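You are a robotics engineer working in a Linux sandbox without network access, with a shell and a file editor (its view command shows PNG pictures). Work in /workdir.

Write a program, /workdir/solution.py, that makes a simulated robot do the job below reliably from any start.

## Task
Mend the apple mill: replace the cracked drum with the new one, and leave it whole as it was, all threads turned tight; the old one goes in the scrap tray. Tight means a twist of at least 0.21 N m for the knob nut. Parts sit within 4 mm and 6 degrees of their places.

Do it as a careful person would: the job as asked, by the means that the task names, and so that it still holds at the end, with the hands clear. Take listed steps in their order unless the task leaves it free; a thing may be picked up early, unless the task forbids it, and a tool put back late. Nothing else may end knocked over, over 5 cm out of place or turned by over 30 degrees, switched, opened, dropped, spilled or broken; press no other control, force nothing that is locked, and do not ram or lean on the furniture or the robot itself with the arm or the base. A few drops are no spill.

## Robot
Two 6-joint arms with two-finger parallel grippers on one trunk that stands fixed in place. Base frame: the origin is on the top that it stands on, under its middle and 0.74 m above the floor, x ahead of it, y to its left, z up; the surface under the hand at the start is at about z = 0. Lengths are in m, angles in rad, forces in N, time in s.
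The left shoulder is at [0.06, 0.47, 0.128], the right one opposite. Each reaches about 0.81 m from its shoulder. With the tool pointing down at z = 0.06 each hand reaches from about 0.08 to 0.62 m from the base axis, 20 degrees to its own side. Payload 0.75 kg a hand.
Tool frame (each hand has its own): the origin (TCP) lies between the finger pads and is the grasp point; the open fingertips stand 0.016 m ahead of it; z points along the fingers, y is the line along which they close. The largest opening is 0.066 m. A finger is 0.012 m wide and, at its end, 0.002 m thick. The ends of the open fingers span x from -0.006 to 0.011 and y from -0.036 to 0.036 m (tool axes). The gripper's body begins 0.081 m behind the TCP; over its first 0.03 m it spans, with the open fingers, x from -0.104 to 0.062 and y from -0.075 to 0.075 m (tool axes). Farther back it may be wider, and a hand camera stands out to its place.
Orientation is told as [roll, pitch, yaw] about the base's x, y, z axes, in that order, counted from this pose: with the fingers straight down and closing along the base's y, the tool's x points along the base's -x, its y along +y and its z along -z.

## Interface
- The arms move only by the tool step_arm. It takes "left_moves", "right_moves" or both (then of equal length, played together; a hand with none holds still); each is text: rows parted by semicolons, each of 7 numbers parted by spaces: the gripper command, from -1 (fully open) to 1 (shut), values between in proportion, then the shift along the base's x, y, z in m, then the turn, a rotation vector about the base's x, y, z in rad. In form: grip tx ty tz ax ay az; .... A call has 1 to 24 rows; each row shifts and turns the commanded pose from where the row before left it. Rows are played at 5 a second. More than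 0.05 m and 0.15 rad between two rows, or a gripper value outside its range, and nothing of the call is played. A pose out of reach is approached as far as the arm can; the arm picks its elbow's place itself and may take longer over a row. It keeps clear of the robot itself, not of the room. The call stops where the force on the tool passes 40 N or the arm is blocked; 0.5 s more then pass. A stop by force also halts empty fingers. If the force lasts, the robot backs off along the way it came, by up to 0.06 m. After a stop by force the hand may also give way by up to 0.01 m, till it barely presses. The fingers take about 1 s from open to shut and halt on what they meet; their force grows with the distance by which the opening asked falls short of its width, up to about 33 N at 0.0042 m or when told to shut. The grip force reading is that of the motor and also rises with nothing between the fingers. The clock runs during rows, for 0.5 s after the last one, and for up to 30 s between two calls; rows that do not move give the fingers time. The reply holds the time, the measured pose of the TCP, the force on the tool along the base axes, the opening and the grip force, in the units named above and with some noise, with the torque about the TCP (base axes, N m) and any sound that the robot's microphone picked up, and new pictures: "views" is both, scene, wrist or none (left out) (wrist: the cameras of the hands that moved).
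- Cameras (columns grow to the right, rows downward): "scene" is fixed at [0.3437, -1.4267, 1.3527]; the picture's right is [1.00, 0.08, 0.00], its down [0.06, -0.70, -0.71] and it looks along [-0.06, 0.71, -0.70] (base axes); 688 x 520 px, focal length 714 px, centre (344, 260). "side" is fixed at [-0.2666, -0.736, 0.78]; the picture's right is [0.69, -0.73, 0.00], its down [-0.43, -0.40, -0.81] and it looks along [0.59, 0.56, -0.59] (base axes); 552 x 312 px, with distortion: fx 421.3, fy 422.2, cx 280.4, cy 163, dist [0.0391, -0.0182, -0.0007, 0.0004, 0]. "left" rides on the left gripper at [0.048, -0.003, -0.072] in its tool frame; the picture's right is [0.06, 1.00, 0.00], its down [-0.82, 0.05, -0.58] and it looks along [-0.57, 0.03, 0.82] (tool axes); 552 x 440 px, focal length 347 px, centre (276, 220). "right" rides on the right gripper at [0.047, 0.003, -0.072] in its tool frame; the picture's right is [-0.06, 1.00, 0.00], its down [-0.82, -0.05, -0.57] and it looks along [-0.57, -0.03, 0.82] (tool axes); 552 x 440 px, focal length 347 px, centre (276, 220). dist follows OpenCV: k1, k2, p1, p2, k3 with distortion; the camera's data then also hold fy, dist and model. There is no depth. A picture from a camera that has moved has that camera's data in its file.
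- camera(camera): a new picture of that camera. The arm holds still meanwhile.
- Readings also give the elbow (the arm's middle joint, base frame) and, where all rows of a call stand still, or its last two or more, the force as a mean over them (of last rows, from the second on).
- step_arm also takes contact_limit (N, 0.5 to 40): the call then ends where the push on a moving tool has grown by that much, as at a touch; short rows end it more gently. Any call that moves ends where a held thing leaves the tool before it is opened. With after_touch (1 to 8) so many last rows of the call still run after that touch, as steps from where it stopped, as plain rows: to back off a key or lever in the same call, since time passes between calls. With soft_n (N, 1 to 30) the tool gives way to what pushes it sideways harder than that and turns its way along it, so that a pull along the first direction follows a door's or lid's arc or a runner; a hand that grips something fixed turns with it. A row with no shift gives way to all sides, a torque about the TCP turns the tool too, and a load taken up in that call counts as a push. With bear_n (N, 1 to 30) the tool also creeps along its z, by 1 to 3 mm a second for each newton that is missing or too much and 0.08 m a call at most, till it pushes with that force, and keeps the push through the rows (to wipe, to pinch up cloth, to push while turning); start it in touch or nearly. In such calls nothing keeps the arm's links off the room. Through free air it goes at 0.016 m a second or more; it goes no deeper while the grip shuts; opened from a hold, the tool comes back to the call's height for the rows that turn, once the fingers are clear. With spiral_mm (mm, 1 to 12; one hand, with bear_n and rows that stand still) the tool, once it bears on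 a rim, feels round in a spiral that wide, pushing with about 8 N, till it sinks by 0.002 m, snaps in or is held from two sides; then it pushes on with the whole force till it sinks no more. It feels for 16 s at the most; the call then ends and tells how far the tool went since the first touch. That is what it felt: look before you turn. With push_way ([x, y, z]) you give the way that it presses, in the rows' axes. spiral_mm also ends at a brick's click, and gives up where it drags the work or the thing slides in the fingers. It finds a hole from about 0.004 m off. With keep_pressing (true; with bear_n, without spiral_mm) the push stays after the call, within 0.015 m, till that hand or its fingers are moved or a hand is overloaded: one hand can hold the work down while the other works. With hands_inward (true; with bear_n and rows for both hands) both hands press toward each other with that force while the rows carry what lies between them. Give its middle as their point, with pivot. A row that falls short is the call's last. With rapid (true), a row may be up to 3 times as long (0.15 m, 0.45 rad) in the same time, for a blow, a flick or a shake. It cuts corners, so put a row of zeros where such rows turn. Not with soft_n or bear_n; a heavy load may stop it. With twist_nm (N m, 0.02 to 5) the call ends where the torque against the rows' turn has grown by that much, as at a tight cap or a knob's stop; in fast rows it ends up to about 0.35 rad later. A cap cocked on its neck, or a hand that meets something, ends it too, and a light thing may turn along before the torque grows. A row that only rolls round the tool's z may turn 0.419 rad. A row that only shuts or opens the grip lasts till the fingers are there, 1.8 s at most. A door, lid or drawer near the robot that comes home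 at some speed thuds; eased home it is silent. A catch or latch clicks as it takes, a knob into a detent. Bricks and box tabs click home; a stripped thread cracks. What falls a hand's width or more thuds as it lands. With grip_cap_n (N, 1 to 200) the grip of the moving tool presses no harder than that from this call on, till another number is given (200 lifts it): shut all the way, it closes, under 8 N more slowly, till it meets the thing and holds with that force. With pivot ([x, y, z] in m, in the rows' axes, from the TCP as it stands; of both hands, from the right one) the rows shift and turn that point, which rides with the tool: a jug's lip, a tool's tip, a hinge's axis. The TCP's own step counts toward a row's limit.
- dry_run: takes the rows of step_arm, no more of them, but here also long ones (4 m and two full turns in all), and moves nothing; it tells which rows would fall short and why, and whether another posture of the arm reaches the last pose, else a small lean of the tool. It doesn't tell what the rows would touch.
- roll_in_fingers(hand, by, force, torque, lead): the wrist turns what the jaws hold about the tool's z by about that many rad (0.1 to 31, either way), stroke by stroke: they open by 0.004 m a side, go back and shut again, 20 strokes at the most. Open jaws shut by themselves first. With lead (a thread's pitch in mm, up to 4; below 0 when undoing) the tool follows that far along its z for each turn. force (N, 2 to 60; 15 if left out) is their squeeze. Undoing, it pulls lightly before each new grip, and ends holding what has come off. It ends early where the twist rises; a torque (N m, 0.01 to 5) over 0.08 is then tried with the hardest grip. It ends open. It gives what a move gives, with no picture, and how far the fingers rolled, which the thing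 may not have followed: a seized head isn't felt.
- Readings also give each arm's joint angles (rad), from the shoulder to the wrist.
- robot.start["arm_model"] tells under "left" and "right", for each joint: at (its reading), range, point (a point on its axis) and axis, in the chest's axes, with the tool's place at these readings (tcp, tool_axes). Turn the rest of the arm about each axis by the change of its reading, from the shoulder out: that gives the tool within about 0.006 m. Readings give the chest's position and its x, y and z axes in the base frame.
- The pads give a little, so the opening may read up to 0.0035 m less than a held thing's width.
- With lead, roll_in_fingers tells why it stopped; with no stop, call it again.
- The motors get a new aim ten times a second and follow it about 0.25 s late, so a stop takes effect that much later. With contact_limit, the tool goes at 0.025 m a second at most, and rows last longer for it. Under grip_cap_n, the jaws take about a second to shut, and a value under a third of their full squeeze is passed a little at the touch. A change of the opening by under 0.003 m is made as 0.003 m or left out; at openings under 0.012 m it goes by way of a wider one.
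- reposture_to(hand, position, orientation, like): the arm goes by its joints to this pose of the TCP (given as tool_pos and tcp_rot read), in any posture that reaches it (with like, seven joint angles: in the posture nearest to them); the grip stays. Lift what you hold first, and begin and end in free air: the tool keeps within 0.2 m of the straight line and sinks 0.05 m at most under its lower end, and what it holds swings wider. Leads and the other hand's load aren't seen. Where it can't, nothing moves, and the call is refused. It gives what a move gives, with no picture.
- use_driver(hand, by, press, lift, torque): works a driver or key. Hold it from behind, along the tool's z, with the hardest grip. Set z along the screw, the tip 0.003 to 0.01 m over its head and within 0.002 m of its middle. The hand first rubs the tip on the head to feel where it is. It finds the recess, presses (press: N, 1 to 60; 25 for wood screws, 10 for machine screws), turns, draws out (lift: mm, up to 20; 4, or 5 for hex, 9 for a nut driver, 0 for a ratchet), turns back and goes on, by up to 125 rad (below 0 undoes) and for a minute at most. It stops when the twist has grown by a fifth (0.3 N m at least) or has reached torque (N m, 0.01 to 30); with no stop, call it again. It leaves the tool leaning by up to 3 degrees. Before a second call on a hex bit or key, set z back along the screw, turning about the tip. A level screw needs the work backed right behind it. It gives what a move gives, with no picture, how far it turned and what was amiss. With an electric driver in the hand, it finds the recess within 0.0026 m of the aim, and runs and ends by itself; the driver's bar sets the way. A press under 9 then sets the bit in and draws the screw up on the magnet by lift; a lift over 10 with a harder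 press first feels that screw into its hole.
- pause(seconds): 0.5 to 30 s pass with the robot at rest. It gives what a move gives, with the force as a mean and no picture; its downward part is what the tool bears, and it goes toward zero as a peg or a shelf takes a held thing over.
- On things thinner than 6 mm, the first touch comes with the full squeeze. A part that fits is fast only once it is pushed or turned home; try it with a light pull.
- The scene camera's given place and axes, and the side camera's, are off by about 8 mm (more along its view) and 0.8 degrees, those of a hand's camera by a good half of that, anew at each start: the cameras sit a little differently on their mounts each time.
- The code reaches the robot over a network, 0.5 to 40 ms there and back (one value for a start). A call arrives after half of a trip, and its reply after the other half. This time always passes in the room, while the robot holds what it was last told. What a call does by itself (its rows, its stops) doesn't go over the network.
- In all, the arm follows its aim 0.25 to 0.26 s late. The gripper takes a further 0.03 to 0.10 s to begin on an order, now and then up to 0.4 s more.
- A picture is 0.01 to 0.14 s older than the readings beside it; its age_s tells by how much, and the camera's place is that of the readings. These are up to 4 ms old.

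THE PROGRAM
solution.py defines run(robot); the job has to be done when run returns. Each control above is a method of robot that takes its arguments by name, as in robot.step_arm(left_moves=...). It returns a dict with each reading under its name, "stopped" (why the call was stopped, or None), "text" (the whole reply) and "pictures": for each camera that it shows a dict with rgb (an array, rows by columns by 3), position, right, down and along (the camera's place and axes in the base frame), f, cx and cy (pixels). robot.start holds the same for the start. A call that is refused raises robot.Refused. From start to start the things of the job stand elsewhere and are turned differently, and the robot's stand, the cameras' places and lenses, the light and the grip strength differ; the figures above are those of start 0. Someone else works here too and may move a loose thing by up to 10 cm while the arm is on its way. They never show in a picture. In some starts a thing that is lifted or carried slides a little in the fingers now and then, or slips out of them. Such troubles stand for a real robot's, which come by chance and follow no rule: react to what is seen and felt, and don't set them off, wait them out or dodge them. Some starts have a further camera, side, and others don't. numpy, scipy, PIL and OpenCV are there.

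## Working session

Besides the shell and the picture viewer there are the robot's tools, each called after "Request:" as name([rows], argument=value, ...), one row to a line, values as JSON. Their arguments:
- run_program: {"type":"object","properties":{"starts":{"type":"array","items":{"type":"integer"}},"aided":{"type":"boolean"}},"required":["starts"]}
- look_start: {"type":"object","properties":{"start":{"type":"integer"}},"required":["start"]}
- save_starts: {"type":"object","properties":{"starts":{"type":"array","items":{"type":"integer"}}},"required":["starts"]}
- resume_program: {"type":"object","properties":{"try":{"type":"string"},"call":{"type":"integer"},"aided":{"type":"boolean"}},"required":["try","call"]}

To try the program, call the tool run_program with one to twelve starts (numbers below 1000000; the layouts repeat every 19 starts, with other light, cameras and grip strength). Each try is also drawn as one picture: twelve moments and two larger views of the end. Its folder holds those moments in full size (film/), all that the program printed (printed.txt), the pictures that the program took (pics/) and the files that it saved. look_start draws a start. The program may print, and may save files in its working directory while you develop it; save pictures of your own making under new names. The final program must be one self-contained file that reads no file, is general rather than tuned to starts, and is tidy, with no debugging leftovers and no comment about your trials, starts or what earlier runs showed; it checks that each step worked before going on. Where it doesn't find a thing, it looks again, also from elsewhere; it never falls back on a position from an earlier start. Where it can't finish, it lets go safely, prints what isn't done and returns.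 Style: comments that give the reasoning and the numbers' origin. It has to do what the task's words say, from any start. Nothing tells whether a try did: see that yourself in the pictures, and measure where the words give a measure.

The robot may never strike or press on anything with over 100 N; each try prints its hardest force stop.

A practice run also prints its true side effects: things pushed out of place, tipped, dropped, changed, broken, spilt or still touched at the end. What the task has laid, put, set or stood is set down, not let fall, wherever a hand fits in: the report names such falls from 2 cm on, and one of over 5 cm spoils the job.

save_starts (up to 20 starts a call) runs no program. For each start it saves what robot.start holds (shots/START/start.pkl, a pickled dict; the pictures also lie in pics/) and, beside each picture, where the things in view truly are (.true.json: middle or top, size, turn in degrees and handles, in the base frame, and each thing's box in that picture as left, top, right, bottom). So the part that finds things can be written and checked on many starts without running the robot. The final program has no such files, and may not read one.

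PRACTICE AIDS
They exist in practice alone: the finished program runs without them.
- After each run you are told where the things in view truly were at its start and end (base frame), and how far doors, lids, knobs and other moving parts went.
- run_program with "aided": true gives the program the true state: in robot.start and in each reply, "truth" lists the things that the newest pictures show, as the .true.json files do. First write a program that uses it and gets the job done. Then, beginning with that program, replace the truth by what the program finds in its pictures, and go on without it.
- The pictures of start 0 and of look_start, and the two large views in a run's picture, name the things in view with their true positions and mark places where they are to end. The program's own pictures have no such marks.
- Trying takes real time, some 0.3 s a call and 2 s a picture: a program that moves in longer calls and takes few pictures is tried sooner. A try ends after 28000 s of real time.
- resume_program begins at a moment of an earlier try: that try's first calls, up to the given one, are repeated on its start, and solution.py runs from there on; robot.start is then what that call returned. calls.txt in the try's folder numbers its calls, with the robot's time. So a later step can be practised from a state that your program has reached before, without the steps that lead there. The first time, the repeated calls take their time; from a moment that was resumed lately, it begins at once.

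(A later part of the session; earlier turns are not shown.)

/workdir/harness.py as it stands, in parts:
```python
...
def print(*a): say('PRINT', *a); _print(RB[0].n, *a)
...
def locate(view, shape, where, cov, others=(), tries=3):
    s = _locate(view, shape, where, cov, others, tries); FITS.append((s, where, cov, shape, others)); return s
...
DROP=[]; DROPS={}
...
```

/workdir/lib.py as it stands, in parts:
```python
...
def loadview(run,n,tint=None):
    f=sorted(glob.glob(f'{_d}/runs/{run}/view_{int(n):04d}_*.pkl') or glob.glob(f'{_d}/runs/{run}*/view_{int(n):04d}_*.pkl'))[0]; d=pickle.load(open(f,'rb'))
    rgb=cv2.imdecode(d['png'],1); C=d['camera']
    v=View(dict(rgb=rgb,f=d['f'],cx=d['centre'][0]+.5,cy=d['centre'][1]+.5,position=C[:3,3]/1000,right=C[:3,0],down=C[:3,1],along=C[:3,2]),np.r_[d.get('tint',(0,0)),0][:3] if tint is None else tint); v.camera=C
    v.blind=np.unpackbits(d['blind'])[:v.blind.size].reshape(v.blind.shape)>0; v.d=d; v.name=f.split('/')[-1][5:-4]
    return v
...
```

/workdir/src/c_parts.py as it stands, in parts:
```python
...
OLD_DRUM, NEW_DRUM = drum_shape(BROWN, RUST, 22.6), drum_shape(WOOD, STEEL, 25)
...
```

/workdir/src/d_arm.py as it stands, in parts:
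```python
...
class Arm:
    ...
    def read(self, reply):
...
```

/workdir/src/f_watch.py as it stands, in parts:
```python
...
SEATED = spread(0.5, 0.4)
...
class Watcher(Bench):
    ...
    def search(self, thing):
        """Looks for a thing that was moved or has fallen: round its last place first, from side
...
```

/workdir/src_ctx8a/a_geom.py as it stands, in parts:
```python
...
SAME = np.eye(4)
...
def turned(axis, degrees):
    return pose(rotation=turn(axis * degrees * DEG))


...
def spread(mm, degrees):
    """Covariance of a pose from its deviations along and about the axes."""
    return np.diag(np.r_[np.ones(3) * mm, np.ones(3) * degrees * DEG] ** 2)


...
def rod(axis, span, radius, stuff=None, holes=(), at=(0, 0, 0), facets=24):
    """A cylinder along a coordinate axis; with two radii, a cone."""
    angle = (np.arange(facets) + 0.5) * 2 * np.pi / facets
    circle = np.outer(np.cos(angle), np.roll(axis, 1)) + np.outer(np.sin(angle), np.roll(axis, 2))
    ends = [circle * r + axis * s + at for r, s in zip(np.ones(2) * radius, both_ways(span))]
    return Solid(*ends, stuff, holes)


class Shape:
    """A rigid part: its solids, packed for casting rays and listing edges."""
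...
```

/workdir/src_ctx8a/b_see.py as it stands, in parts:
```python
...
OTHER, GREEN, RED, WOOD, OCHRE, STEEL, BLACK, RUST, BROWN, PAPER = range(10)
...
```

```bash
cd /workdir && for d in runs/03[678]*; do [ -f $d/log.txt ] && awk -v d=$d '/STEP /{step=$3" "$4" "$5} /not where it was|WIDE/{ print d, "step", step, substr($0,1,150)}' $d/log.txt; done | grep -v "see new drum\|see cracked" | head -70
```

```text
runs/036_start10 step 3 handwheel t 292   see slotted block ok 0.62/74 0.70 WIDE d [0.2 -0.6 1.4 0.1 0.4 0.5] err [5.7 -1.5 2.7] y-90.0 t0 
runs/036_start10 step 7 cracked drum 417   see scrap tray ok 0.44/127 0.55 WIDE d [-0.1 -4.0 3.7 0.8 -2.0 0.4] err [-0.0 -0.3 -0.1] y-90.0 t0 
runs/036_start10 step 11 spacer ring 643   held spacer ring ok 0.41/23 0.58 WIDE d [0.0 -0.0 -0.1 1.9 -0.4 -0.2] err [-0.1 -0.1 0.2] y158.0 t91 
runs/036_start10 step 14 knob nut 817   see knob nut ok 0.65/70 0.73 WIDE d [-0.1 0.0 2.3 -0.4 -0.7 -10.9] err [-0.5 0.3 2.7] y-57.0 t0 
runs/036_start11 step 3 handwheel t 301   see slotted block ok 0.57/81 0.69 WIDE d [-0.8 0.5 -2.4 0.1 -1.8 -0.7] err [-2.5 -0.2 -2.8] y-90.0 t0 
runs/036_start11 step 12 handwheel t 663   see handwheel ok 0.67/131 0.78 WIDE d [3.1 -0.3 3.5 -0.1 0.2 0.2] err [1.0 -0.2 2.3] y8.0 t90 
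runs/036_start11 step 12 handwheel t 716   see handwheel ok 0.65/123 0.81 WIDE d [-0.4 -0.6 -0.1 -0.0 -10.8 0.2] err [-0.9 0.3 0.1] y0.0 t90 
runs/036_start11 step 13 hopper t 725   see hopper ok 0.28/132 0.45 WIDE d [-18.6 -16.9 -0.6 0.3 -0.1 2.3] err [21.7 24.6 -0.0] y137.0 t0 
runs/036_start11 step 13 hopper t 728   see hopper ok 0.36/151 0.51 WIDE d [-19.9 -21.8 1.5 -1.8 1.3 0.2] err [2.4 3.7 1.4] y137.0 t0 
runs/036_start11 step 14 knob nut 862   see knob nut ok 0.65/70 0.78 WIDE d [1.1 -2.6 2.9 -3.2 -0.9 19.2] err [0.1 -0.5 3.2] y-70.0 t0 
runs/036_start11 step 14 knob nut 862 PRINT Trying again: the knob nut is not where it was.
runs/036_start11 step 14 knob nut 935 PRINT FAILED step 14 un_path>.Lost: the knob nut is not where it was
runs/036_start12 step 3 handwheel t 319   held handwheel ok 0.73/119 0.86 WIDE d [0.6 -0.0 -0.4 0.0 -0.9 0.1] err [-0.9 -0.9 1.0] y39.0 t91 
runs/036_start12 step 3 handwheel t 357   held handwheel ok 0.74/107 0.82 WIDE d [0.1 0.1 -0.1 -0.1 -0.4 -0.1] err [-2.0 -1.0 0.7] y11.0 t90 
runs/036_start12 step 3 handwheel t 367   held handwheel ok 0.76/102 0.84 WIDE d [-0.2 0.2 -0.3 -0.3 -0.6 0.0] err [-1.1 -0.4 0.6] y9.0 t90 
runs/036_start12 step 7 cracked drum 484   see scrap tray ok 0.35/98 0.46 WIDE d [5.8 0.9 -2.6 0.9 -1.6 0.4] err [4.9 -0.9 -3.1] y-90.0 t0 
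runs/036_start12 step 10 bearing cap 688   see bearing cap ok 0.62/93 0.72 WIDE d [-1.6 0.0 1.9 -0.2 1.7 -0.1] err [-2.8 -0.6 3.2] y-90.0 t0 
runs/036_start2 step 1 knob nut 197   held knob nut ok 0.64/80 0.75 WIDE d [0.4 -0.1 -0.0 -0.1 0.2 20.0] err [-0.6 0.8 0.5] y-66.0 t0 
runs/036_start2 step 3 handwheel t 257   see slotted block ok 0.69/57 0.80 WIDE d [-0.3 -0.6 2.0 -0.0 0.1 0.1] err [-0.6 -0.9 2.7] y-90.0 t0 
runs/036_start2 step 3 handwheel t 270   held handwheel ok 0.61/104 0.86 WIDE d [5.2 -2.1 -6.0 3.7 -0.6 1.6] err [-1.9 0.4 0.5] y-136.0 t88 
runs/036_start2 step 5 bearing cap 323   see bearing cap ok 0.60/114 0.77 WIDE d [0.5 0.3 0.9 0.9 -1.3 -0.1] err [0.3 0.1 1.4] y-90.0 t0 
runs/036_start2 step 6 bearing cap 351   see bearing cap ok 0.66/86 0.77 WIDE d [-1.0 -0.2 1.3 -0.9 0.6 -0.0] err [-0.8 -0.0 1.3] y-90.0 t0 
runs/036_start2 step 7 cracked drum 389   see scrap tray ok 0.48/149 0.60 WIDE d [-2.9 3.1 -4.9 0.6 -1.1 0.5] err [-0.5 0.6 -5.4] y-90.0 t0 
runs/036_start3 step 3 handwheel t 302   held handwheel ok 0.63/115 0.84 WIDE d [1.0 -1.5 -2.2 2.1 2.1 0.3] err [-0.1 -0.3 2.8] y-141.0 t89 
runs/036_start3 step 5 bearing cap 394   see bearing cap ok 0.65/104 0.75 WIDE d [1.7 0.3 2.3 0.6 -0.7 0.1] err [1.5 0.1 2.3] y-90.0 t0 
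runs/036_start3 step 9 bearing cap 559   see bearing cap ok 0.56/85 0.65 WIDE d [1.2 0.3 1.2 0.7 -0.9 -0.2] err [1.8 -0.4 2.9] y-90.0 t0 
runs/036_start3 step 10 bearing cap 611   held bearing cap ok 0.67/118 0.82 WIDE d [0.5 -0.0 0.2 0.0 1.2 0.0] err [-0.9 0.3 1.7] y-90.0 t1 
runs/036_start3 step 15 knob nut 967   see knob nut ok 0.55/63 0.73 WIDE d [-0.3 0.2 1.2 -0.1 -0.1 22.0] err [-0.4 0.3 1.6] y-22.0 t0 
runs/036_start4 step 7 cracked drum 372   see scrap tray ok 0.44/127 0.64 WIDE d [3.6 0.4 -4.4 -0.7 1.8 0.5] err [1.5 0.9 -4.9] y-90.0 t0 
runs/036_start4 step 7 cracked drum 398   see scrap tray ok 0.44/145 0.67 WIDE d [-0.6 -2.6 -0.1 0.4 -0.3 -0.8] err [1.1 0.3 -0.7] y-90.0 t0 
runs/036_start4 step 9 bearing cap 507   see bearing cap ok 0.58/98 0.72 WIDE d [0.8 0.0 2.6 0.1 -2.4 0.0] err [0.3 -0.6 3.2] y-90.0 t0 
runs/036_start4 step 9 bearing cap 512   see bearing cap ok 0.45/61 0.55 WIDE d [-1.1 0.6 7.5 -1.2 -0.4 0.3] err [-0.9 0.3 10.7] y-90.0 t0 
runs/036_start6 step 5 bearing cap 321   see bearing cap ok 0.62/94 0.74 WIDE d [2.8 0.3 3.4 0.7 -1.6 0.2] err [2.4 0.2 3.4] y-90.0 t0 
runs/036_start6 step 7 cracked drum 385   see scrap tray ok 0.36/111 0.56 WIDE d [-1.2 0.4 -2.0 -0.1 3.0 -0.3] err [1.6 1.7 -2.5] y-90.0 t0 
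runs/036_start6 step 7 cracked drum 425 PRINT Trying again: the cracked drum is not where it was.
runs/036_start6 step 7 cracked drum 456   held cracked drum ok 0.38/169 0.66 WIDE d [1.2 0.1 0.9 -15.2 1.0 -0.1] err [-0.4 0.3 0.2] y-90.0 t74 
runs/036_start6 step 9 bearing cap 581   see bearing cap ok 0.62/109 0.81 WIDE d [1.9 0.5 2.1 1.2 -2.7 0.2] err [2.1 0.9 3.7] y-90.0 t0 
runs/036_start6 step 11 spacer ring 703 PRINT Trying again: the spacer ring is not where it was.
runs/036_start6 step 11 spacer ring 779 PRINT FAILED step 11 h>.Lost: the spacer ring is not where it was
runs/036_start7 step 0 knob nut 66   see knob nut ok 0.62/86 0.70 WIDE d [3.5 2.4 0.6 2.5 -3.3 -0.2] err [0.6 0.5 1.5] y-90.0 t0 
runs/036_start7 step 3 handwheel t 272   held handwheel ok 0.61/93 0.78 WIDE d [-3.2 1.9 1.4 -3.2 -4.1 -0.7] err [-1.8 -0.6 -2.8] y-148.0 t89 
runs/036_start7 step 3 handwheel t 274   held handwheel ok 0.44/72 0.70 WIDE d [-8.5 -0.1 -6.2 0.7 -6.7 -1.0] err [-1.4 0.1 -3.7] y168.0 t93 
runs/037_start1 step 3 handwheel t 302   held handwheel ok 0.62/108 0.76 WIDE d [-0.1 -0.0 0.2 -0.0 0.2 0.1] err [-1.4 -0.1 -0.6] y132.0 t106 
runs/037_start1 step 8 new drum 511   held new drum ok 0.41/250 0.65 WIDE d [-0.7 0.0 3.5 -0.1 2.3 0.0] err [-0.3 -0.3 0.5] y-90.0 t2 
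runs/037_start1 step 11 spacer ring 681   held spacer ring ok 0.55/48 0.71 WIDE d [-0.1 0.2 -0.2 -1.3 4.9 2.2] err [-0.3 -0.9 1.3] y-118.0 t85 
runs/037_start13 step 3 handwheel t 279   held handwheel ok 0.32/55 0.75 WIDE d [3.8 -1.7 -10.4 2.1 1.6 1.4] err [-1.0 0.2 1.4] y-166.0 t89 
runs/037_start13 step 3 handwheel t 291   held handwheel ok 0.41/66 0.71 WIDE d [3.2 -1.0 -7.3 1.5 3.2 -0.2] err [-0.5 -0.2 0.8] y-179.0 t90 
runs/037_start14 step 3 handwheel t 284   held handwheel ok 0.37/67 0.78 WIDE d [-7.4 1.4 -7.9 -1.5 -13.7 -1.0] err [-0.7 -0.1 0.1] y177.0 t91 
runs/037_start15 step 5 bearing cap 370   see bearing cap NO 0.37/66 0.46 WIDE d [0.0 0.0 0.0 0.0 0.0 0.0] err [0.6 0.9 16.3] y-88.0 t10 
runs/037_start15 step 5 bearing cap 374   see bearing cap NO 0.26/44 0.34 WIDE d [0.0 0.0 0.0 0.0 0.0 0.0] err [0.6 0.9 16.3] y-88.0 t10 
runs/037_start15 step 9 bearing cap 596   see bearing cap ok 0.73/116 0.85 WIDE d [-0.9 0.1 -0.5 -0.5 0.9 -0.1] err [-0.1 -0.4 0.9] y-90.0 t0 
runs/037_start16 step 3 handwheel t 286   held handwheel ok 0.69/116 0.79 WIDE d [1.7 -1.0 -1.4 1.4 -2.9 0.0] err [-2.1 -0.1 1.0] y-125.0 t89 
runs/037_start17 step 11 spacer ring 571   held spacer ring ok 0.03/5 0.73 WIDE d [3.6 0.0 7.4 0.6 0.2 0.4] err [0.3 -1.2 0.9] y1.0 t90 
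runs/037_start17 step 14 knob nut 721   held knob nut ok 0.39/48 0.69 WIDE d [9.2 -0.9 -1.7 1.0 8.3 -1.0] err [-2.0 -0.5 -0.9] y63.0 t5 
runs/037_start17 step 14 knob nut 730   held knob nut NO 0.17/26 0.33 WIDE d [0.0 0.0 0.0 0.0 0.0 0.0] err [-19.6 -10.4 -28.6] y48.0 t18 
runs/037_start17 step 14 knob nut 733   held knob nut NO 0.17/25 0.36 WIDE d [0.0 0.0 0.0 0.0 0.0 0.0] err [-19.7 -11.7 -27.9] y48.0 t18 
runs/037_start17 step 14 knob nut 742   held knob nut NO 0.17/25 0.40 WIDE d [0.0 0.0 0.0 0.0 0.0 0.0] err [-18.9 -10.7 -28.2] y48.0 t18 
runs/037_start17 step 14 knob nut 745   held knob nut NO 0.17/25 0.41 WIDE d [0.0 0.0 0.0 0.0 0.0 0.0] err [-18.8 -11.3 -27.8] y48.0 t18 
runs/037_start17 step 14 knob nut 754   held knob nut NO 0.16/25 0.35 WIDE d [0.0 0.0 0.0 0.0 0.0 0.0] err [-19.0 -11.4 -28.3] y48.0 t18 
runs/037_start17 step 14 knob nut 757   held knob nut NO 0.18/27 0.36 WIDE d [0.0 0.0 0.0 0.0 0.0 0.0] err [-18.9 -11.0 -28.1] y48.0 t18 
runs/037_start17 step 14 knob nut 767   held knob nut NO 0.18/27 0.35 WIDE d [0.0 0.0 0.0 0.0 0.0 0.0] err [-19.1 -11.3 -27.8] y48.0 t18 
runs/037_start17 step 14 knob nut 770   held knob nut NO 0.18/26 0.37 WIDE d [0.0 0.0 0.0 0.0 0.0 0.0] err [-19.1 -11.5 -28.5] y48.0 t18 
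runs/037_start17 step 14 knob nut 779   held knob nut NO 0.17/25 0.34 WIDE d [0.0 0.0 0.0 0.0 0.0 0.0] err [-19.1 -11.7 -28.8] y48.0 t18 
runs/037_start17 step 14 knob nut 782   held knob nut NO 0.19/27 0.37 WIDE d [0.0 0.0 0.0 0.0 0.0 0.0] err [-19.6 -10.9 -27.8] y48.0 t18 
runs/037_start17 step 14 knob nut 791   held knob nut NO 0.17/25 0.39 WIDE d [0.0 0.0 0.0 0.0 0.0 0.0] err [-19.3 -11.1 -28.4] y48.0 t18 
runs/037_start17 step 14 knob nut 794   held knob nut NO 0.16/24 0.33 WIDE d [0.0 0.0 0.0 0.0 0.0 0.0] err [-19.4 -11.8 -28.2] y48.0 t18 
runs/037_start17 step 14 knob nut 804   held knob nut NO 0.18/26 0.37 WIDE d [0.0 0.0 0.0 0.0 0.0 0.0] err [-18.6 -10.6 -28.0] y48.0 t18 
runs/037_start17 step 14 knob nut 807   held knob nut NO 0.19/28 0.38 WIDE d [0.0 0.0 0.0 0.0 0.0 0.0] err [-18.8 -11.5 -28.6] y48.0 t18 
runs/037_start17 step 14 knob nut 816   held knob nut NO 0.18/26 0.30 WIDE d [0.0 0.0 0.0 0.0 0.0 0.0] err [-19.6 -10.9 -27.8] y48.0 t18 
runs/037_start17 step 14 knob nut 819   held knob nut NO 0.19/27 0.35 WIDE d [0.0 0.0 0.0 0.0 0.0 0.0] err [-19.5 -11.8 -28.8] y48.0 t18 
```

```bash
cd /workdir && cat > slides.py <<'E'
import glob,re,sys,numpy as np
for d in sorted(glob.glob('runs/03[678]_*')+glob.glob('runs/0[4-9]*_*')):
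    if len(sys.argv)>1 and sys.argv[1] not in d: continue
    try: L=open(d+'/log.txt').read().split('\n')
    except: continue
    first=False; out=[]; step=''; forced=-99
    for l in L:
        if ' STEP ' in l: step=l.split()[2]
        if 'FORCED DROP' in l: forced=int(l.split()[0])
        if ' closed ' in l: first=True
        if 'left the tool' in l and int(l.split()[0])-forced>6: out.append(step+':OUT')
        m=re.search(r'held (.*?) ok.* d \[(.*?)\]',l)
        if m and first:
            first=False; v=np.array(m[2].split(),float)
            if abs(v[2])>1.8 or abs(v[4])>3.5 or abs(v[0])>3: out.append('%s:%s(x%.0f z%.1f r%.0f)'%(step,m[1].split()[-1],v[0],v[2],v[4]))
    print(d[5:],' '.join(out))
E
python3 slides.py | cut -c1-260
```

```text
036_start1 
036_start10 1:nut(x1 z2.1 r0) 11:ring(x-0 z-2.6 r1)
036_start11 1:nut(x-0 z2.3 r0) 11:ring(x-1 z-2.0 r1) 13:hopper(x-4 z0.1 r2)
036_start12 0:nut(x-1 z4.6 r-0) 1:nut(x-0 z2.4 r0)
036_start13 
036_start2 0:nut(x-1 z4.5 r-0) 7:drum(x1 z-2.4 r0) 10:OUT 12:handwheel(x0 z2.2 r3) 13:hopper(x0 z-2.3 r0)
036_start3 7:drum(x-0 z-2.1 r0) 14:nut(x-1 z-2.0 r1) 15:nut(x-5 z-0.8 r-4)
036_start4 0:nut(x0 z2.7 r-0) 1:nut(x-0 z3.6 r-1) 7:drum(x-0 z-2.1 r-0)
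036_start5 1:nut(x1 z2.4 r0) 4:ring(x-2 z-2.2 r-0) 7:drum(x-0 z-2.2 r-0) 15:nut(x-2 z-1.9 r-0)
036_start6 1:nut(x-1 z2.3 r0)
036_start7 0:nut(x1 z3.1 r0) 7:drum(x0 z-3.0 r0)
036_start9 
037_start0 1:nut(x0 z2.1 r0) 8:drum(x-1 z-2.7 r0)
037_start1 1:nut(x0 z2.6 r1) 5:OUT 6:cap(x2 z1.4 r4) 8:drum(x-2 z4.0 r2) 11:ring(x-0 z-0.9 r4)
037_start13 0:nut(x-1 z2.0 r0) 12:handwheel(x1 z2.1 r3) 15:OUT
037_start14 1:nut(x1 z2.5 r-0)
037_start15 
037_start16 0:nut(x0 z1.9 r0)
037_start17 0:nut(x-0 z2.1 r-0) 2:hopper(x-1 z2.9 r-1) 7:drum(x0 z1.9 r-1) 11:ring(x4 z7.4 r0) 14:nut(x3 z4.9 r3)
037_start18 0:nut(x-0 z3.4 r-0) 8:drum(x-0 z2.5 r2)
037_start8 0:nut(x0 z2.5 r0) 2:hopper(x0 z-2.7 r-1)
037_start9 7:drum(x-2 z-2.9 r-0) 9:OUT
038_start20 0:nut(x0 z2.3 r0) 1:nut(x-0 z2.7 r1) 2:hopper(x-0 z3.1 r-0)
038_start21 7:drum(x-1 z-2.3 r-0) 15:nut(x1 z4.3 r2)
038_start22 11:ring(x0 z-2.0 r-0)
038_start23 14:nut(x0 z2.2 r1)
038_start24 13:hopper(x1 z-3.9 r1)
038_start25 0:nut(x1 z3.0 r0) 11:ring(x0 z-2.7 r-0) 12:handwheel(x-0 z-1.9 r-1) 12:handwheel(x0 z-2.5 r-0) 12:handwheel(x0 z-1.9 r-0)
038_start26 3:handwheel(x0 z-2.0 r0) 7:drum(x-0 z-3.1 r-0) 9:OUT 9:OUT 12:handwheel(x2 z1.7 r4) 13:hopper(x-1 z-3.1 r-0)
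038_start27 8:drum(x0 z2.8 r-1)
038_start28 
038_start29 0:nut(x1 z2.8 r-0)
```

```bash
cd /workdir && cat lib.py | head -60; cat fake.py; cat ck.py | head -40
```

```text
import glob,os
_d=os.path.dirname(os.path.abspath(__file__))
for _f in sorted(glob.glob(_d+'/src/*.py')): exec(compile(open(_f).read(),_f,'exec'))
np.set_printoptions(precision=2,suppress=True,linewidth=200)
import json,pickle,time
from PIL import Image
def loadpic(path):
    c=json.load(open(path+'.json')); c['rgb']=np.array(Image.open(path+'.png').convert('RGB')); return c
def overlay(view,outs,scale=2,crop=None,gamma=0.7):
    im=(255*(view.rgb/255.)**gamma).astype(np.uint8); im=cv2.resize(im,None,fx=scale,fy=scale,interpolation=cv2.INTER_CUBIC)
    cols=[(0,255,255),(255,0,255),(0,255,0),(60,60,255),(255,255,255)]
    for k,o in enumerate(outs):
        px=o if isinstance(o,np.ndarray) else o.pixels
        for p in px:
            q=(p+.5)*scale-.5; cv2.circle(im,(int(q[0]*8),int(q[1]*8)),8,cols[k%5],-1,cv2.LINE_AA,3)
    if crop: im=im[int(crop[1]*scale):int(crop[3]*scale),int(crop[0]*scale):int(crop[2]*scale)]
    return im

def loadview(run,n,tint=None):
    f=sorted(glob.glob(f'{_d}/runs/{run}/view_{int(n):04d}_*.pkl') or glob.glob(f'{_d}/runs/{run}*/view_{int(n):04d}_*.pkl'))[0]; d=pickle.load(open(f,'rb'))
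    rgb=cv2.imdecode(d['png'],1); C=d['camera']
    v=View(dict(rgb=rgb,f=d['f'],cx=d['centre'][0]+.5,cy=d['centre'][1]+.5,position=C[:3,3]/1000,right=C[:3,0],down=C[:3,1],along=C[:3,2]),np.r_[d.get('tint',(0,0)),0][:3] if tint is None else tint); v.camera=C
    v.blind=np.unpackbits(d['blind'])[:v.blind.size].reshape(v.blind.shape)>0; v.d=d; v.name=f.split('/')[-1][5:-4]
    return v
def d6(c): return np.r_[c[:3], c[3:] / DEG]
def label(im,t):
    im=np.ascontiguousarray(im); cv2.putText(im,t,(4,14),0,.5,(0,255,255),1); return im
"""logic-only fake: python3 fake.py LAYOUT SEED [p_drop p_move]; exercises planning + recovery code paths"""
import sys,traceback,glob,json,pickle,time
exec(open('lib.py').read().replace("os.path.dirname(os.path.abspath(__file__))","'/workdir'"))
class R: Refused=KeyError
def world(s):
    r=R(); r.start=pickle.load(open(f'shots/{s}/start.pkl','rb')); b=Mechanic(r); T={}
    for f in glob.glob(f'shots/{s}/pics/*.true.json'):
        tr=json.load(open(f))
        for t in (tr if isinstance(tr,list) else tr.get('things',tr)):
            if 'centre' in t: T[t['name']]=t
    m=np.array(T['wooden hopper']['centre'])*1000*[1,1,0]; b.trunk.pose=pose(-m)
    def at(t,shape,dy,z=0):
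        w=turned(Z,t['yaw']+dy); return pose((np.array(t['centre'])*1000-m-apply(w,shape.middle))*(1,1,0)+z*Z)@w
    get=lambda k:next((t for n,t in T.items() if k in n),None)
    b.tray.pose=pose((175,260,0)); b.block.pose=pose((-25,-262,0))
    b.stand.pose=at(get('stand'),STAND,90); d=get('new drum'); b.new_drum.pose=at(d,NEW_DRUM,90,d['centre'][2]*1000)@turned(Y,11.25)
    lf=get('leaflet'); b.leaflet.pose=at(lf,LEAFLET,0) if lf else pose((330,-340,0))@turned(Z,-90)
    if abs(wrapped(yaw_of(b.leaflet.pose)+np.pi/2))>1: b.leaflet.pose=b.leaflet.pose@turned(Z,round((-90-yaw_of(b.leaflet.pose)/DEG)/90)*90)
    for a in b.arms: a.begin(b.trunk.pose); a.mount_mark=1
    return b
N=[0]; V=False
def say(*a):
    if V: print(N[0],*a)
def simulate(s,seed,pd,pm,only=None):
    b=world(s); rng=np.random.default_rng(seed); W={t:t.pose.copy() for t in (*b.parts,*b.loose,b.frame)}; H={}; ev=[]; N[0]=0
    Arm.friction=lambda s,q:(np.zeros(6),np.ones(6)*1e-6); Arm.anchor=lambda s:setattr(s,'aim',s.q)
    def free(t,w):
        pts=np.vstack([apply(W[o],o.kind.shape.skin[0]) for o in W if o is not t and not (o.place and o.place.host is t)]+[apply(b.trunk.pose,ROBOT.skin[0])]); pts=pts[pts[:,2]<200]
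        return cKDTree(pts[:,:2]).query(apply(w,t.kind.shape.skin[0])[:,:2])[0].min()>8
    def play(arm,aims,**o):
        N[0]+=1; arm.aim=aims[-1]; arm.q=aims[-1].copy(); assert arm.allowed(arm.q),('limits',arm.q)
        if arm.grip<1: arm.opening=(1-arm.grip)*33; H.pop(arm,None)
        elif arm not in H:
            t=CURT[0]; near=apart(W[t],t.pose)[0]<5 and not arm.held; arm.opening=t.grasp.width if near else 0
            if near: H[arm]=(t,inv(arm.tool)@W[t])
        if arm in H:
            t,rel=H[arm]; w=arm.tool@rel; low=apply(w,t.kind.shape.corners)[:,2].min(); back=max(-low,0)*Z
            if t.place and arm.held:
                a=min((t.place.origin@l-w)[:3,3]@t.place.inward for l in t.place.poses)
                if a<0: back=a*t.place.inward
            if back.any(): arm.q=arm.joints_for(shifted(arm.tool,back))
            W[t]=arm.tool@rel
            if arm.held and not t.place and len(aims)>5 and rng.random()<pd and (only is None or only in t.name):
                for _ in range(300):
                    k=rng.integers(len(t.kind.rests)); w=pose(W[t][:3,3]*(1,1,0)+rng.normal(size=3)*(50,50,0))@turned(Z,rng.uniform(0,360))@t.kind.rests[k]
                    if free(t,w): W[t]=w; del H[arm]; arm.opening=0; ev.append(f'drop {t.name} r{k}'); say(ev[-1],w[:3,3]); break
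        if len(aims)>5 and rng.random()<pm:
            c=[t for t in W if (t.kind.ways or t is b.block) and not t.holder and not t.place and t not in [h[0] for h in H.values()]]; t=c[rng.integers(len(c))]
            for _ in range(50):
                d=unit(rng.normal(size=3)*(1,1,0))*rng.uniform(30,100); w=shifted(W[t],d)
                if free(t,w) and np.linalg.norm((arm.tool-W[t])[:3,3])>150:
                    for o in W:
                        if o.place and o.place.host is t and not o.holder: W[o]=shifted(W[o],d)
                    W[t]=w; ev.append(f'move {t.name}'); say(ev[-1],w[:3,3]); break
        if arm.has_dropped(): raise Trouble(f"the {arm.held.name} has slipped out of the fingers")
    Arm.play=play
    class Vw(View):
        def __init__(s,arm): s.f,s.centre,s.size,s.camera,s.doubt,s.joints=347,np.array([276,220.]),np.array([552,440]),arm.tool@arm.mount,spread(.5,.1),arm.q; s.blind=np.zeros((440,552),bool); s.looks=np.full((1,440,552),255,np.uint8)
        def table_tint(s,*a): return np.zeros(3)
    def look(arm): N[0]+=1; return Vw(arm)
    Arm.look=look; Watcher.sight_mill=lambda *a:True
    def vis(view,t):
        p,d=view.project(apply(W[t],t.kind.shape.skin[0][::7])); return (view.shows(p)&(d>20)).mean()>.1
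    def loc(view,shape,where,cov,others=(),tries=3):
        for t in W:
            if t.kind.shape is shape and vis(view,t):
                for tw in t.kind.twins:
                    c=change_to(W[t]@tw,where)
                    if c@np.linalg.solve(cov+spread(.5,.5),c)<16: return Sighting(W[t]@tw,spread(.2,.2),None,None,.9,100)
        return Sighting(where,cov,None,None,.1,5)
    def likely(views,shape,rests,middle,radius,bodies,number): return [W[t] for t in W if t.kind.shape is shape and np.linalg.norm((W[t][:3,3]-middle)[:2])<radius and not any(sh is shape and apart(w,W[t])[0]<8 for sh,w in bodies)]
    globals().update(locate=loc,likely_poses=likely)
    CURT=[None]
    def unscrew(s,arm,nut):
        s.grip_nut(arm,nut,0,0); W[nut]=arm.tool@inv(nut.grasp.tool); H[arm]=(nut,inv(nut.grasp.tool)); s.hold(arm,nut,inv(nut.grasp.tool))
    def start_thread(s,arm,place,goal):
        n=arm.held; s.line_up(arm,place,goal,place.depth+5,0); arm.slide(goal(8)@inv(n.pose)); s.let_go(arm)
    def screw(s,arm,nut): W[nut]=nut.pose=nut.place.seat; nut.tight=True
    Mechanic.unscrew,Mechanic.start_thread,Mechanic.screw=unscrew,start_thread,screw
    ch=CH
    def choose(s,t,p):
        r=ch(s,t,p); p=r.place
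        if r and t.holder: ev.append('%s>%s'%(t.name.split()[-1],p.host.name.split()[-1] if p.host else 'table')) if p.host is not CURT[1].host else None
        if r: say(' choose',t.name,p.host and p.host.name,r.arm.name,'e %.1f %.1f'%(r.arm.effort(t.where@r.grasp.tool),r.arm.effort(p.origin@r.local@r.twin@r.grasp.tool)))
        return r
    Bench.plan=choose
    try:
        for k,(t,p) in enumerate(b.steps()):
            CURT[:]=t,p; say('STEP',k,t.name); b.bring(t,p)
        b.stand_clear(); res='DONE'
    except Trouble as e:
        res=f'FAIL {k} {e}: {LAST[0]}'; b.stand_clear()
    except Exception: res='CRASH '+traceback.format_exc()[-700:]
    return f'{s} {seed} {res} n={N[0]} {ev}'
CH=Bench.plan; LAST=['']; _p=print
def print(*a):
    if a and str(a[0]).startswith('Trying'): LAST[0]=a[0]; V and _p(N[0],*a)
    else: _p(*a,flush=True)
if __name__=='__main__':
    a=sys.argv[1:]; L=range(19) if a[0]=='all' else list(map(int,a[0].split(','))); V=len(L)==1
    for s in L: t0=time.time(); print(simulate(s,int(a[1])+s,float(a[2]),float(a[3]),*a[4:]),'%.0fs'%(time.time()-t0))
"""load(run_start, step) -> Mechanic from a checkpoint; why(b,thing) lists grasps"""
import sys,io,glob
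exec(open('top.py').read().split("if __name__=='__main__':\n    out")[0])
def load(run,step):
    r=R(); r.start=pickle.load(open('shots/0/start.pkl','rb'))
    class U(pickle.Unpickler):
        def persistent_load(s,k): return r if k=='robot' else r.start if k=='start' else None if k=='none' else globals()[k[2:]]
        def find_class(s,m,n): return globals()[n] if n in ('Mechanic','Arm','Thing','Place','Kind','Grasp','Move','Shape','Solid') else super().find_class(m,n)
    return U(open(glob.glob(f'runs/{run}/ck_s{step:02d}_*.pkl')[0],'rb')).load()[0]
def p6(t): return np.r_[t[:3,3],Rotation.from_matrix(t[:3,:3]).as_euler('xyz')/DEG].round(0).tolist()
def why(b,t,n=8):
    rows=[]
    for a in b.arms:
        for g in t.kind.grasps:
            tool=t.pose@g.tool; e=(t.place or TABLE_TOP).effort(a,tool)
            if np.isfinite(e):
                per=[(min(b.clearance(apply(o.where,o.kind.shape.skin[0]),a,x,w) for x,w in ((tool,g.opening),(a.within_reach(tool@pose(-50*Z)),66))),o.name) for o in (b.trunk,b.frame,*b.parts,*b.loose) if o is not t and o.pose is not None]
                rows.append((min(per)[0],a.name,round(e,1),tool[:3,2].round(2).tolist(),[(round(r),n) for r,n in sorted(per)[:2]],'table %.1f'%apply(tool,hand_corners(g.opening))[:,2].min()))
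    print(t.name,p6(t.pose),'place',t.place and t.place.host.name,len(rows),'reachable')
    for r in sorted(rows,key=lambda r:-r[0])[:n]: print('  %.1f'%r[0],*r[1:])
```

```bash
cd /workdir && for d in runs/03[678]*; do [ -f $d/log.txt ] && grep "see new drum" $d/log.txt | awk -v d=$d 'NF>30{print d, $1, $5,$6,$7, "|", $(NF-11),$(NF-10),$(NF-9),$(NF-8),$(NF-7),$(NF-6),"|",$(NF-5),$(NF-4),$(NF-3),$(NF-2),$(NF-1),$NF}'; done | head -50
```

```text
runs/036_start10 445 ok 0.68/278 0.68 | 0.67 0.67 0.48 0.48 0.48 0.68 | 0.49 0.45 0.67 0.67 0.67 0.46
runs/036_start11 465 ok 0.79/306 0.79 | 0.79 0.79 0.34 0.53 0.36 0.79 | 0.52 0.31 0.72 0.72 0.72 0.33
runs/036_start12 525 ok 0.63/277 0.62 | 0.62 0.62 0.43 0.47 0.23 0.63 | 0.49 0.49 0.59 0.59 0.60 0.23
runs/036_start2 426 ok 0.68/290 0.69 | 0.66 0.66 0.29 0.50 0.48 0.68 | 0.46 0.32 0.65 0.65 0.65 0.45
runs/036_start3 490 ok 0.72/276 0.71 | 0.71 0.72 0.48 0.50 0.48 0.71 | 0.46 0.46 0.69 0.69 0.69 0.45
runs/036_start4 421 ok 0.69/268 0.68 | 0.69 0.68 0.42 0.44 0.30 0.69 | 0.43 0.39 0.62 0.62 0.61 0.42
runs/036_start5 486 ok 0.79/324 0.79 | 0.79 0.78 0.57 0.52 0.57 0.78 | 0.58 0.57 0.75 0.74 0.74 0.59
runs/036_start6 478 ok 0.56/233 0.62 | 0.56 0.56 0.42 0.40 0.41 0.54 | 0.37 0.37 0.55 0.54 0.54 0.37
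runs/036_start7 428 ok 0.69/304 0.69 | 0.67 0.68 0.47 0.46 0.36 0.69 | 0.47 0.48 0.64 0.63 0.64 0.28
runs/037_start0 432 ok 0.78/337 0.78 | 0.78 0.78 0.50 0.50 0.50 0.78 | 0.49 0.48 0.68 0.69 0.68 0.48
runs/037_start1 487 ok 0.83/334 0.85 | 0.83 0.83 0.61 0.62 0.60 0.83 | 0.60 0.61 0.78 0.78 0.78 0.60
runs/037_start13 498 ok 0.67/248 0.68 | 0.67 0.67 0.45 0.46 0.44 0.66 | 0.45 0.44 0.63 0.63 0.63 0.45
runs/037_start15 503 ok 0.61/237 0.61 | 0.60 0.61 0.40 0.42 0.46 0.61 | 0.37 0.37 0.55 0.55 0.54 0.38
runs/037_start16 441 ok 0.77/309 0.77 | 0.77 0.77 0.40 0.54 0.40 0.77 | 0.51 0.52 0.71 0.71 0.71 0.39
runs/037_start17 433 ok 0.71/286 0.70 | 0.71 0.70 0.45 0.46 0.51 0.69 | 0.52 0.43 0.64 0.63 0.60 0.50
runs/037_start18 433 ok 0.75/279 0.75 | 0.74 0.75 0.52 0.52 0.51 0.73 | 0.49 0.47 0.68 0.69 0.69 0.52
runs/037_start8 451 ok 0.73/299 0.73 | 0.73 0.73 0.50 0.49 0.48 0.73 | 0.45 0.44 0.62 0.63 0.61 0.44
runs/037_start9 450 ok 0.67/295 0.66 | 0.67 0.66 0.47 0.46 0.46 0.67 | 0.42 0.41 0.56 0.56 0.57 0.43
runs/037_start9 485 NO 0.42/194 0.42 | 0.23 0.42 0.22 0.11 0.20 0.26 | 0.13 0.22 0.33 0.24 0.26 0.23
runs/037_start9 488 ok 0.24/117 0.65 | 0.20 0.14 0.24 0.17 0.18 0.21 | 0.15 0.21 0.16 0.19 0.20 0.19
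runs/038_start20 368 ok 0.81/320 0.79 | 0.79 0.81 0.58 0.58 0.58 0.78 | 0.59 0.58 0.69 0.68 0.68 0.58
runs/038_start21 398 ok 0.75/304 0.75 | 0.74 0.73 0.38 0.53 0.42 0.75 | 0.51 0.38 0.71 0.72 0.71 0.50
runs/038_start22 496 ok 0.67/251 0.67 | 0.67 0.66 0.38 0.34 0.33 0.67 | 0.42 0.43 0.65 0.65 0.65 0.40
runs/038_start23 496 ok 0.79/291 0.77 | 0.77 0.78 0.38 0.50 0.40 0.79 | 0.47 0.45 0.71 0.71 0.71 0.31
runs/038_start24 421 ok 0.61/245 0.61 | 0.61 0.61 0.45 0.45 0.45 0.59 | 0.45 0.47 0.57 0.56 0.56 0.47
runs/038_start24 450 ok 0.63/214 0.62 | 0.51 0.50 0.40 0.42 0.41 0.51 | 0.46 0.44 0.61 0.63 0.62 0.45
runs/038_start25 421 ok 0.62/251 0.68 | 0.61 0.62 0.44 0.46 0.45 0.61 | 0.42 0.41 0.62 0.60 0.61 0.31
runs/038_start26 597 ok 0.57/239 0.65 | 0.57 0.56 0.44 0.43 0.30 0.57 | 0.44 0.43 0.51 0.52 0.53 0.40
runs/038_start27 406 ok 0.72/303 0.72 | 0.72 0.71 0.46 0.47 0.47 0.71 | 0.45 0.45 0.62 0.64 0.63 0.45
runs/038_start28 403 ok 0.83/348 0.83 | 0.82 0.83 0.55 0.56 0.55 0.82 | 0.51 0.49 0.71 0.70 0.70 0.50
runs/038_start29 397 ok 0.78/310 0.78 | 0.78 0.78 0.54 0.54 0.52 0.77 | 0.52 0.52 0.75 0.74 0.74 0.52
```

```bash
cd /workdir && cat > t_flip.py <<'E'
from lib import *
import re
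END=Shape(*NEW_DRUM.solids[1:3])
END2=Shape(rod(Y,(-79.4,-68.5),5.9,STEEL),NEW_DRUM.solids[2])
for d in sorted(glob.glob('runs/03[78]_*')):
    if not os.path.exists(d+'/log.txt'): continue
    for l in open(d+'/log.txt'):
        if 'see new drum' in l and len(l.split())>30:
            v=loadview(d[5:],l.split()[0]); F=[f for f in v.d['fits'] if f['shape']=='NEW_DRUM'][0]
            oth=[(globals()[n],w) for n,w in F['others'] if n]; out=[]
            for sp in (SAME,turned(Z,180)@turned(Y,45)):
                s=locate(v,NEW_DRUM,F['pose']@sp,SEATED+spread(1,1),oth)
                a=locate(v,END,s.pose,s.cov,oth+[(NEW_DRUM,s.pose)]); b=locate(v,END2,s.pose,s.cov,oth+[(NEW_DRUM,s.pose)])
                out.append('%.2f  %.2f/%2d  %.2f/%2d'%(s.merit,a.merit,a.count,b.merit,b.count))
            print(d[5:].ljust(12),' | '.join(out))
E
python3 t_flip.py | head -40
```

```text
037_start0   0.78  0.49/40  0.48/25 | 0.68  0.20/17  0.04/ 4
037_start1   0.83  0.60/32  0.53/22 | 0.77  0.30/10  0.00/ 0
037_start13  0.66  0.43/33  0.40/23 | 0.63  0.09/ 9  0.02/ 2
037_start15  0.61  0.51/43  0.58/36 | 0.55  0.11/11  0.01/ 1
037_start16  0.77  0.59/33  0.59/25 | 0.72  0.13/11  0.00/ 0
037_start17  0.70  0.45/30  0.44/20 | 0.64  0.17/ 9  0.00/ 0
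037_start18  0.75  0.54/32  0.48/22 | 0.69  0.15/12  0.01/ 1
037_start8   0.72  0.56/41  0.50/22 | 0.63  0.16/16  0.01/ 1
037_start9   0.68  0.49/39  0.42/21 | 0.57  0.16/18  0.06/ 7
037_start9   0.42  0.05/ 8  0.03/ 4 | 0.45  0.03/ 3  0.00/ 0
037_start9   0.66  0.42/32  0.37/17 | 0.55  0.10/13  0.00/ 0
038_start20  0.79  0.56/31  0.46/18 | 0.75  0.38/13  0.00/ 0
038_start21  0.73  0.42/26  0.35/17 | 0.71  0.17/13  0.03/ 3
038_start22  0.68  0.41/31  0.38/23 | 0.64  0.19/15  0.08/ 5
038_start23  0.78  0.60/48  0.54/33 | 0.72  0.18/15  0.04/ 4
038_start24  0.61  0.38/21  0.37/16 | 0.56  0.19/ 7  0.00/ 0
038_start24  0.63  0.40/25  0.40/15 | 0.50  0.06/ 7  0.01/ 2
038_start25  0.66  0.17/12  0.00/ 0 | 0.71  0.51/25  0.38/16
038_start26  0.66  0.49/33  0.34/15 | 0.62  0.36/15  0.00/ 0
038_start27  0.71  0.50/39  0.52/23 | 0.63  0.17/16  0.00/ 1
038_start28  0.83  0.62/42  0.55/21 | 0.69  0.22/23  0.07/ 7
038_start29  0.76  0.60/47  0.56/30 | 0.75  0.29/16  0.06/ 2
```

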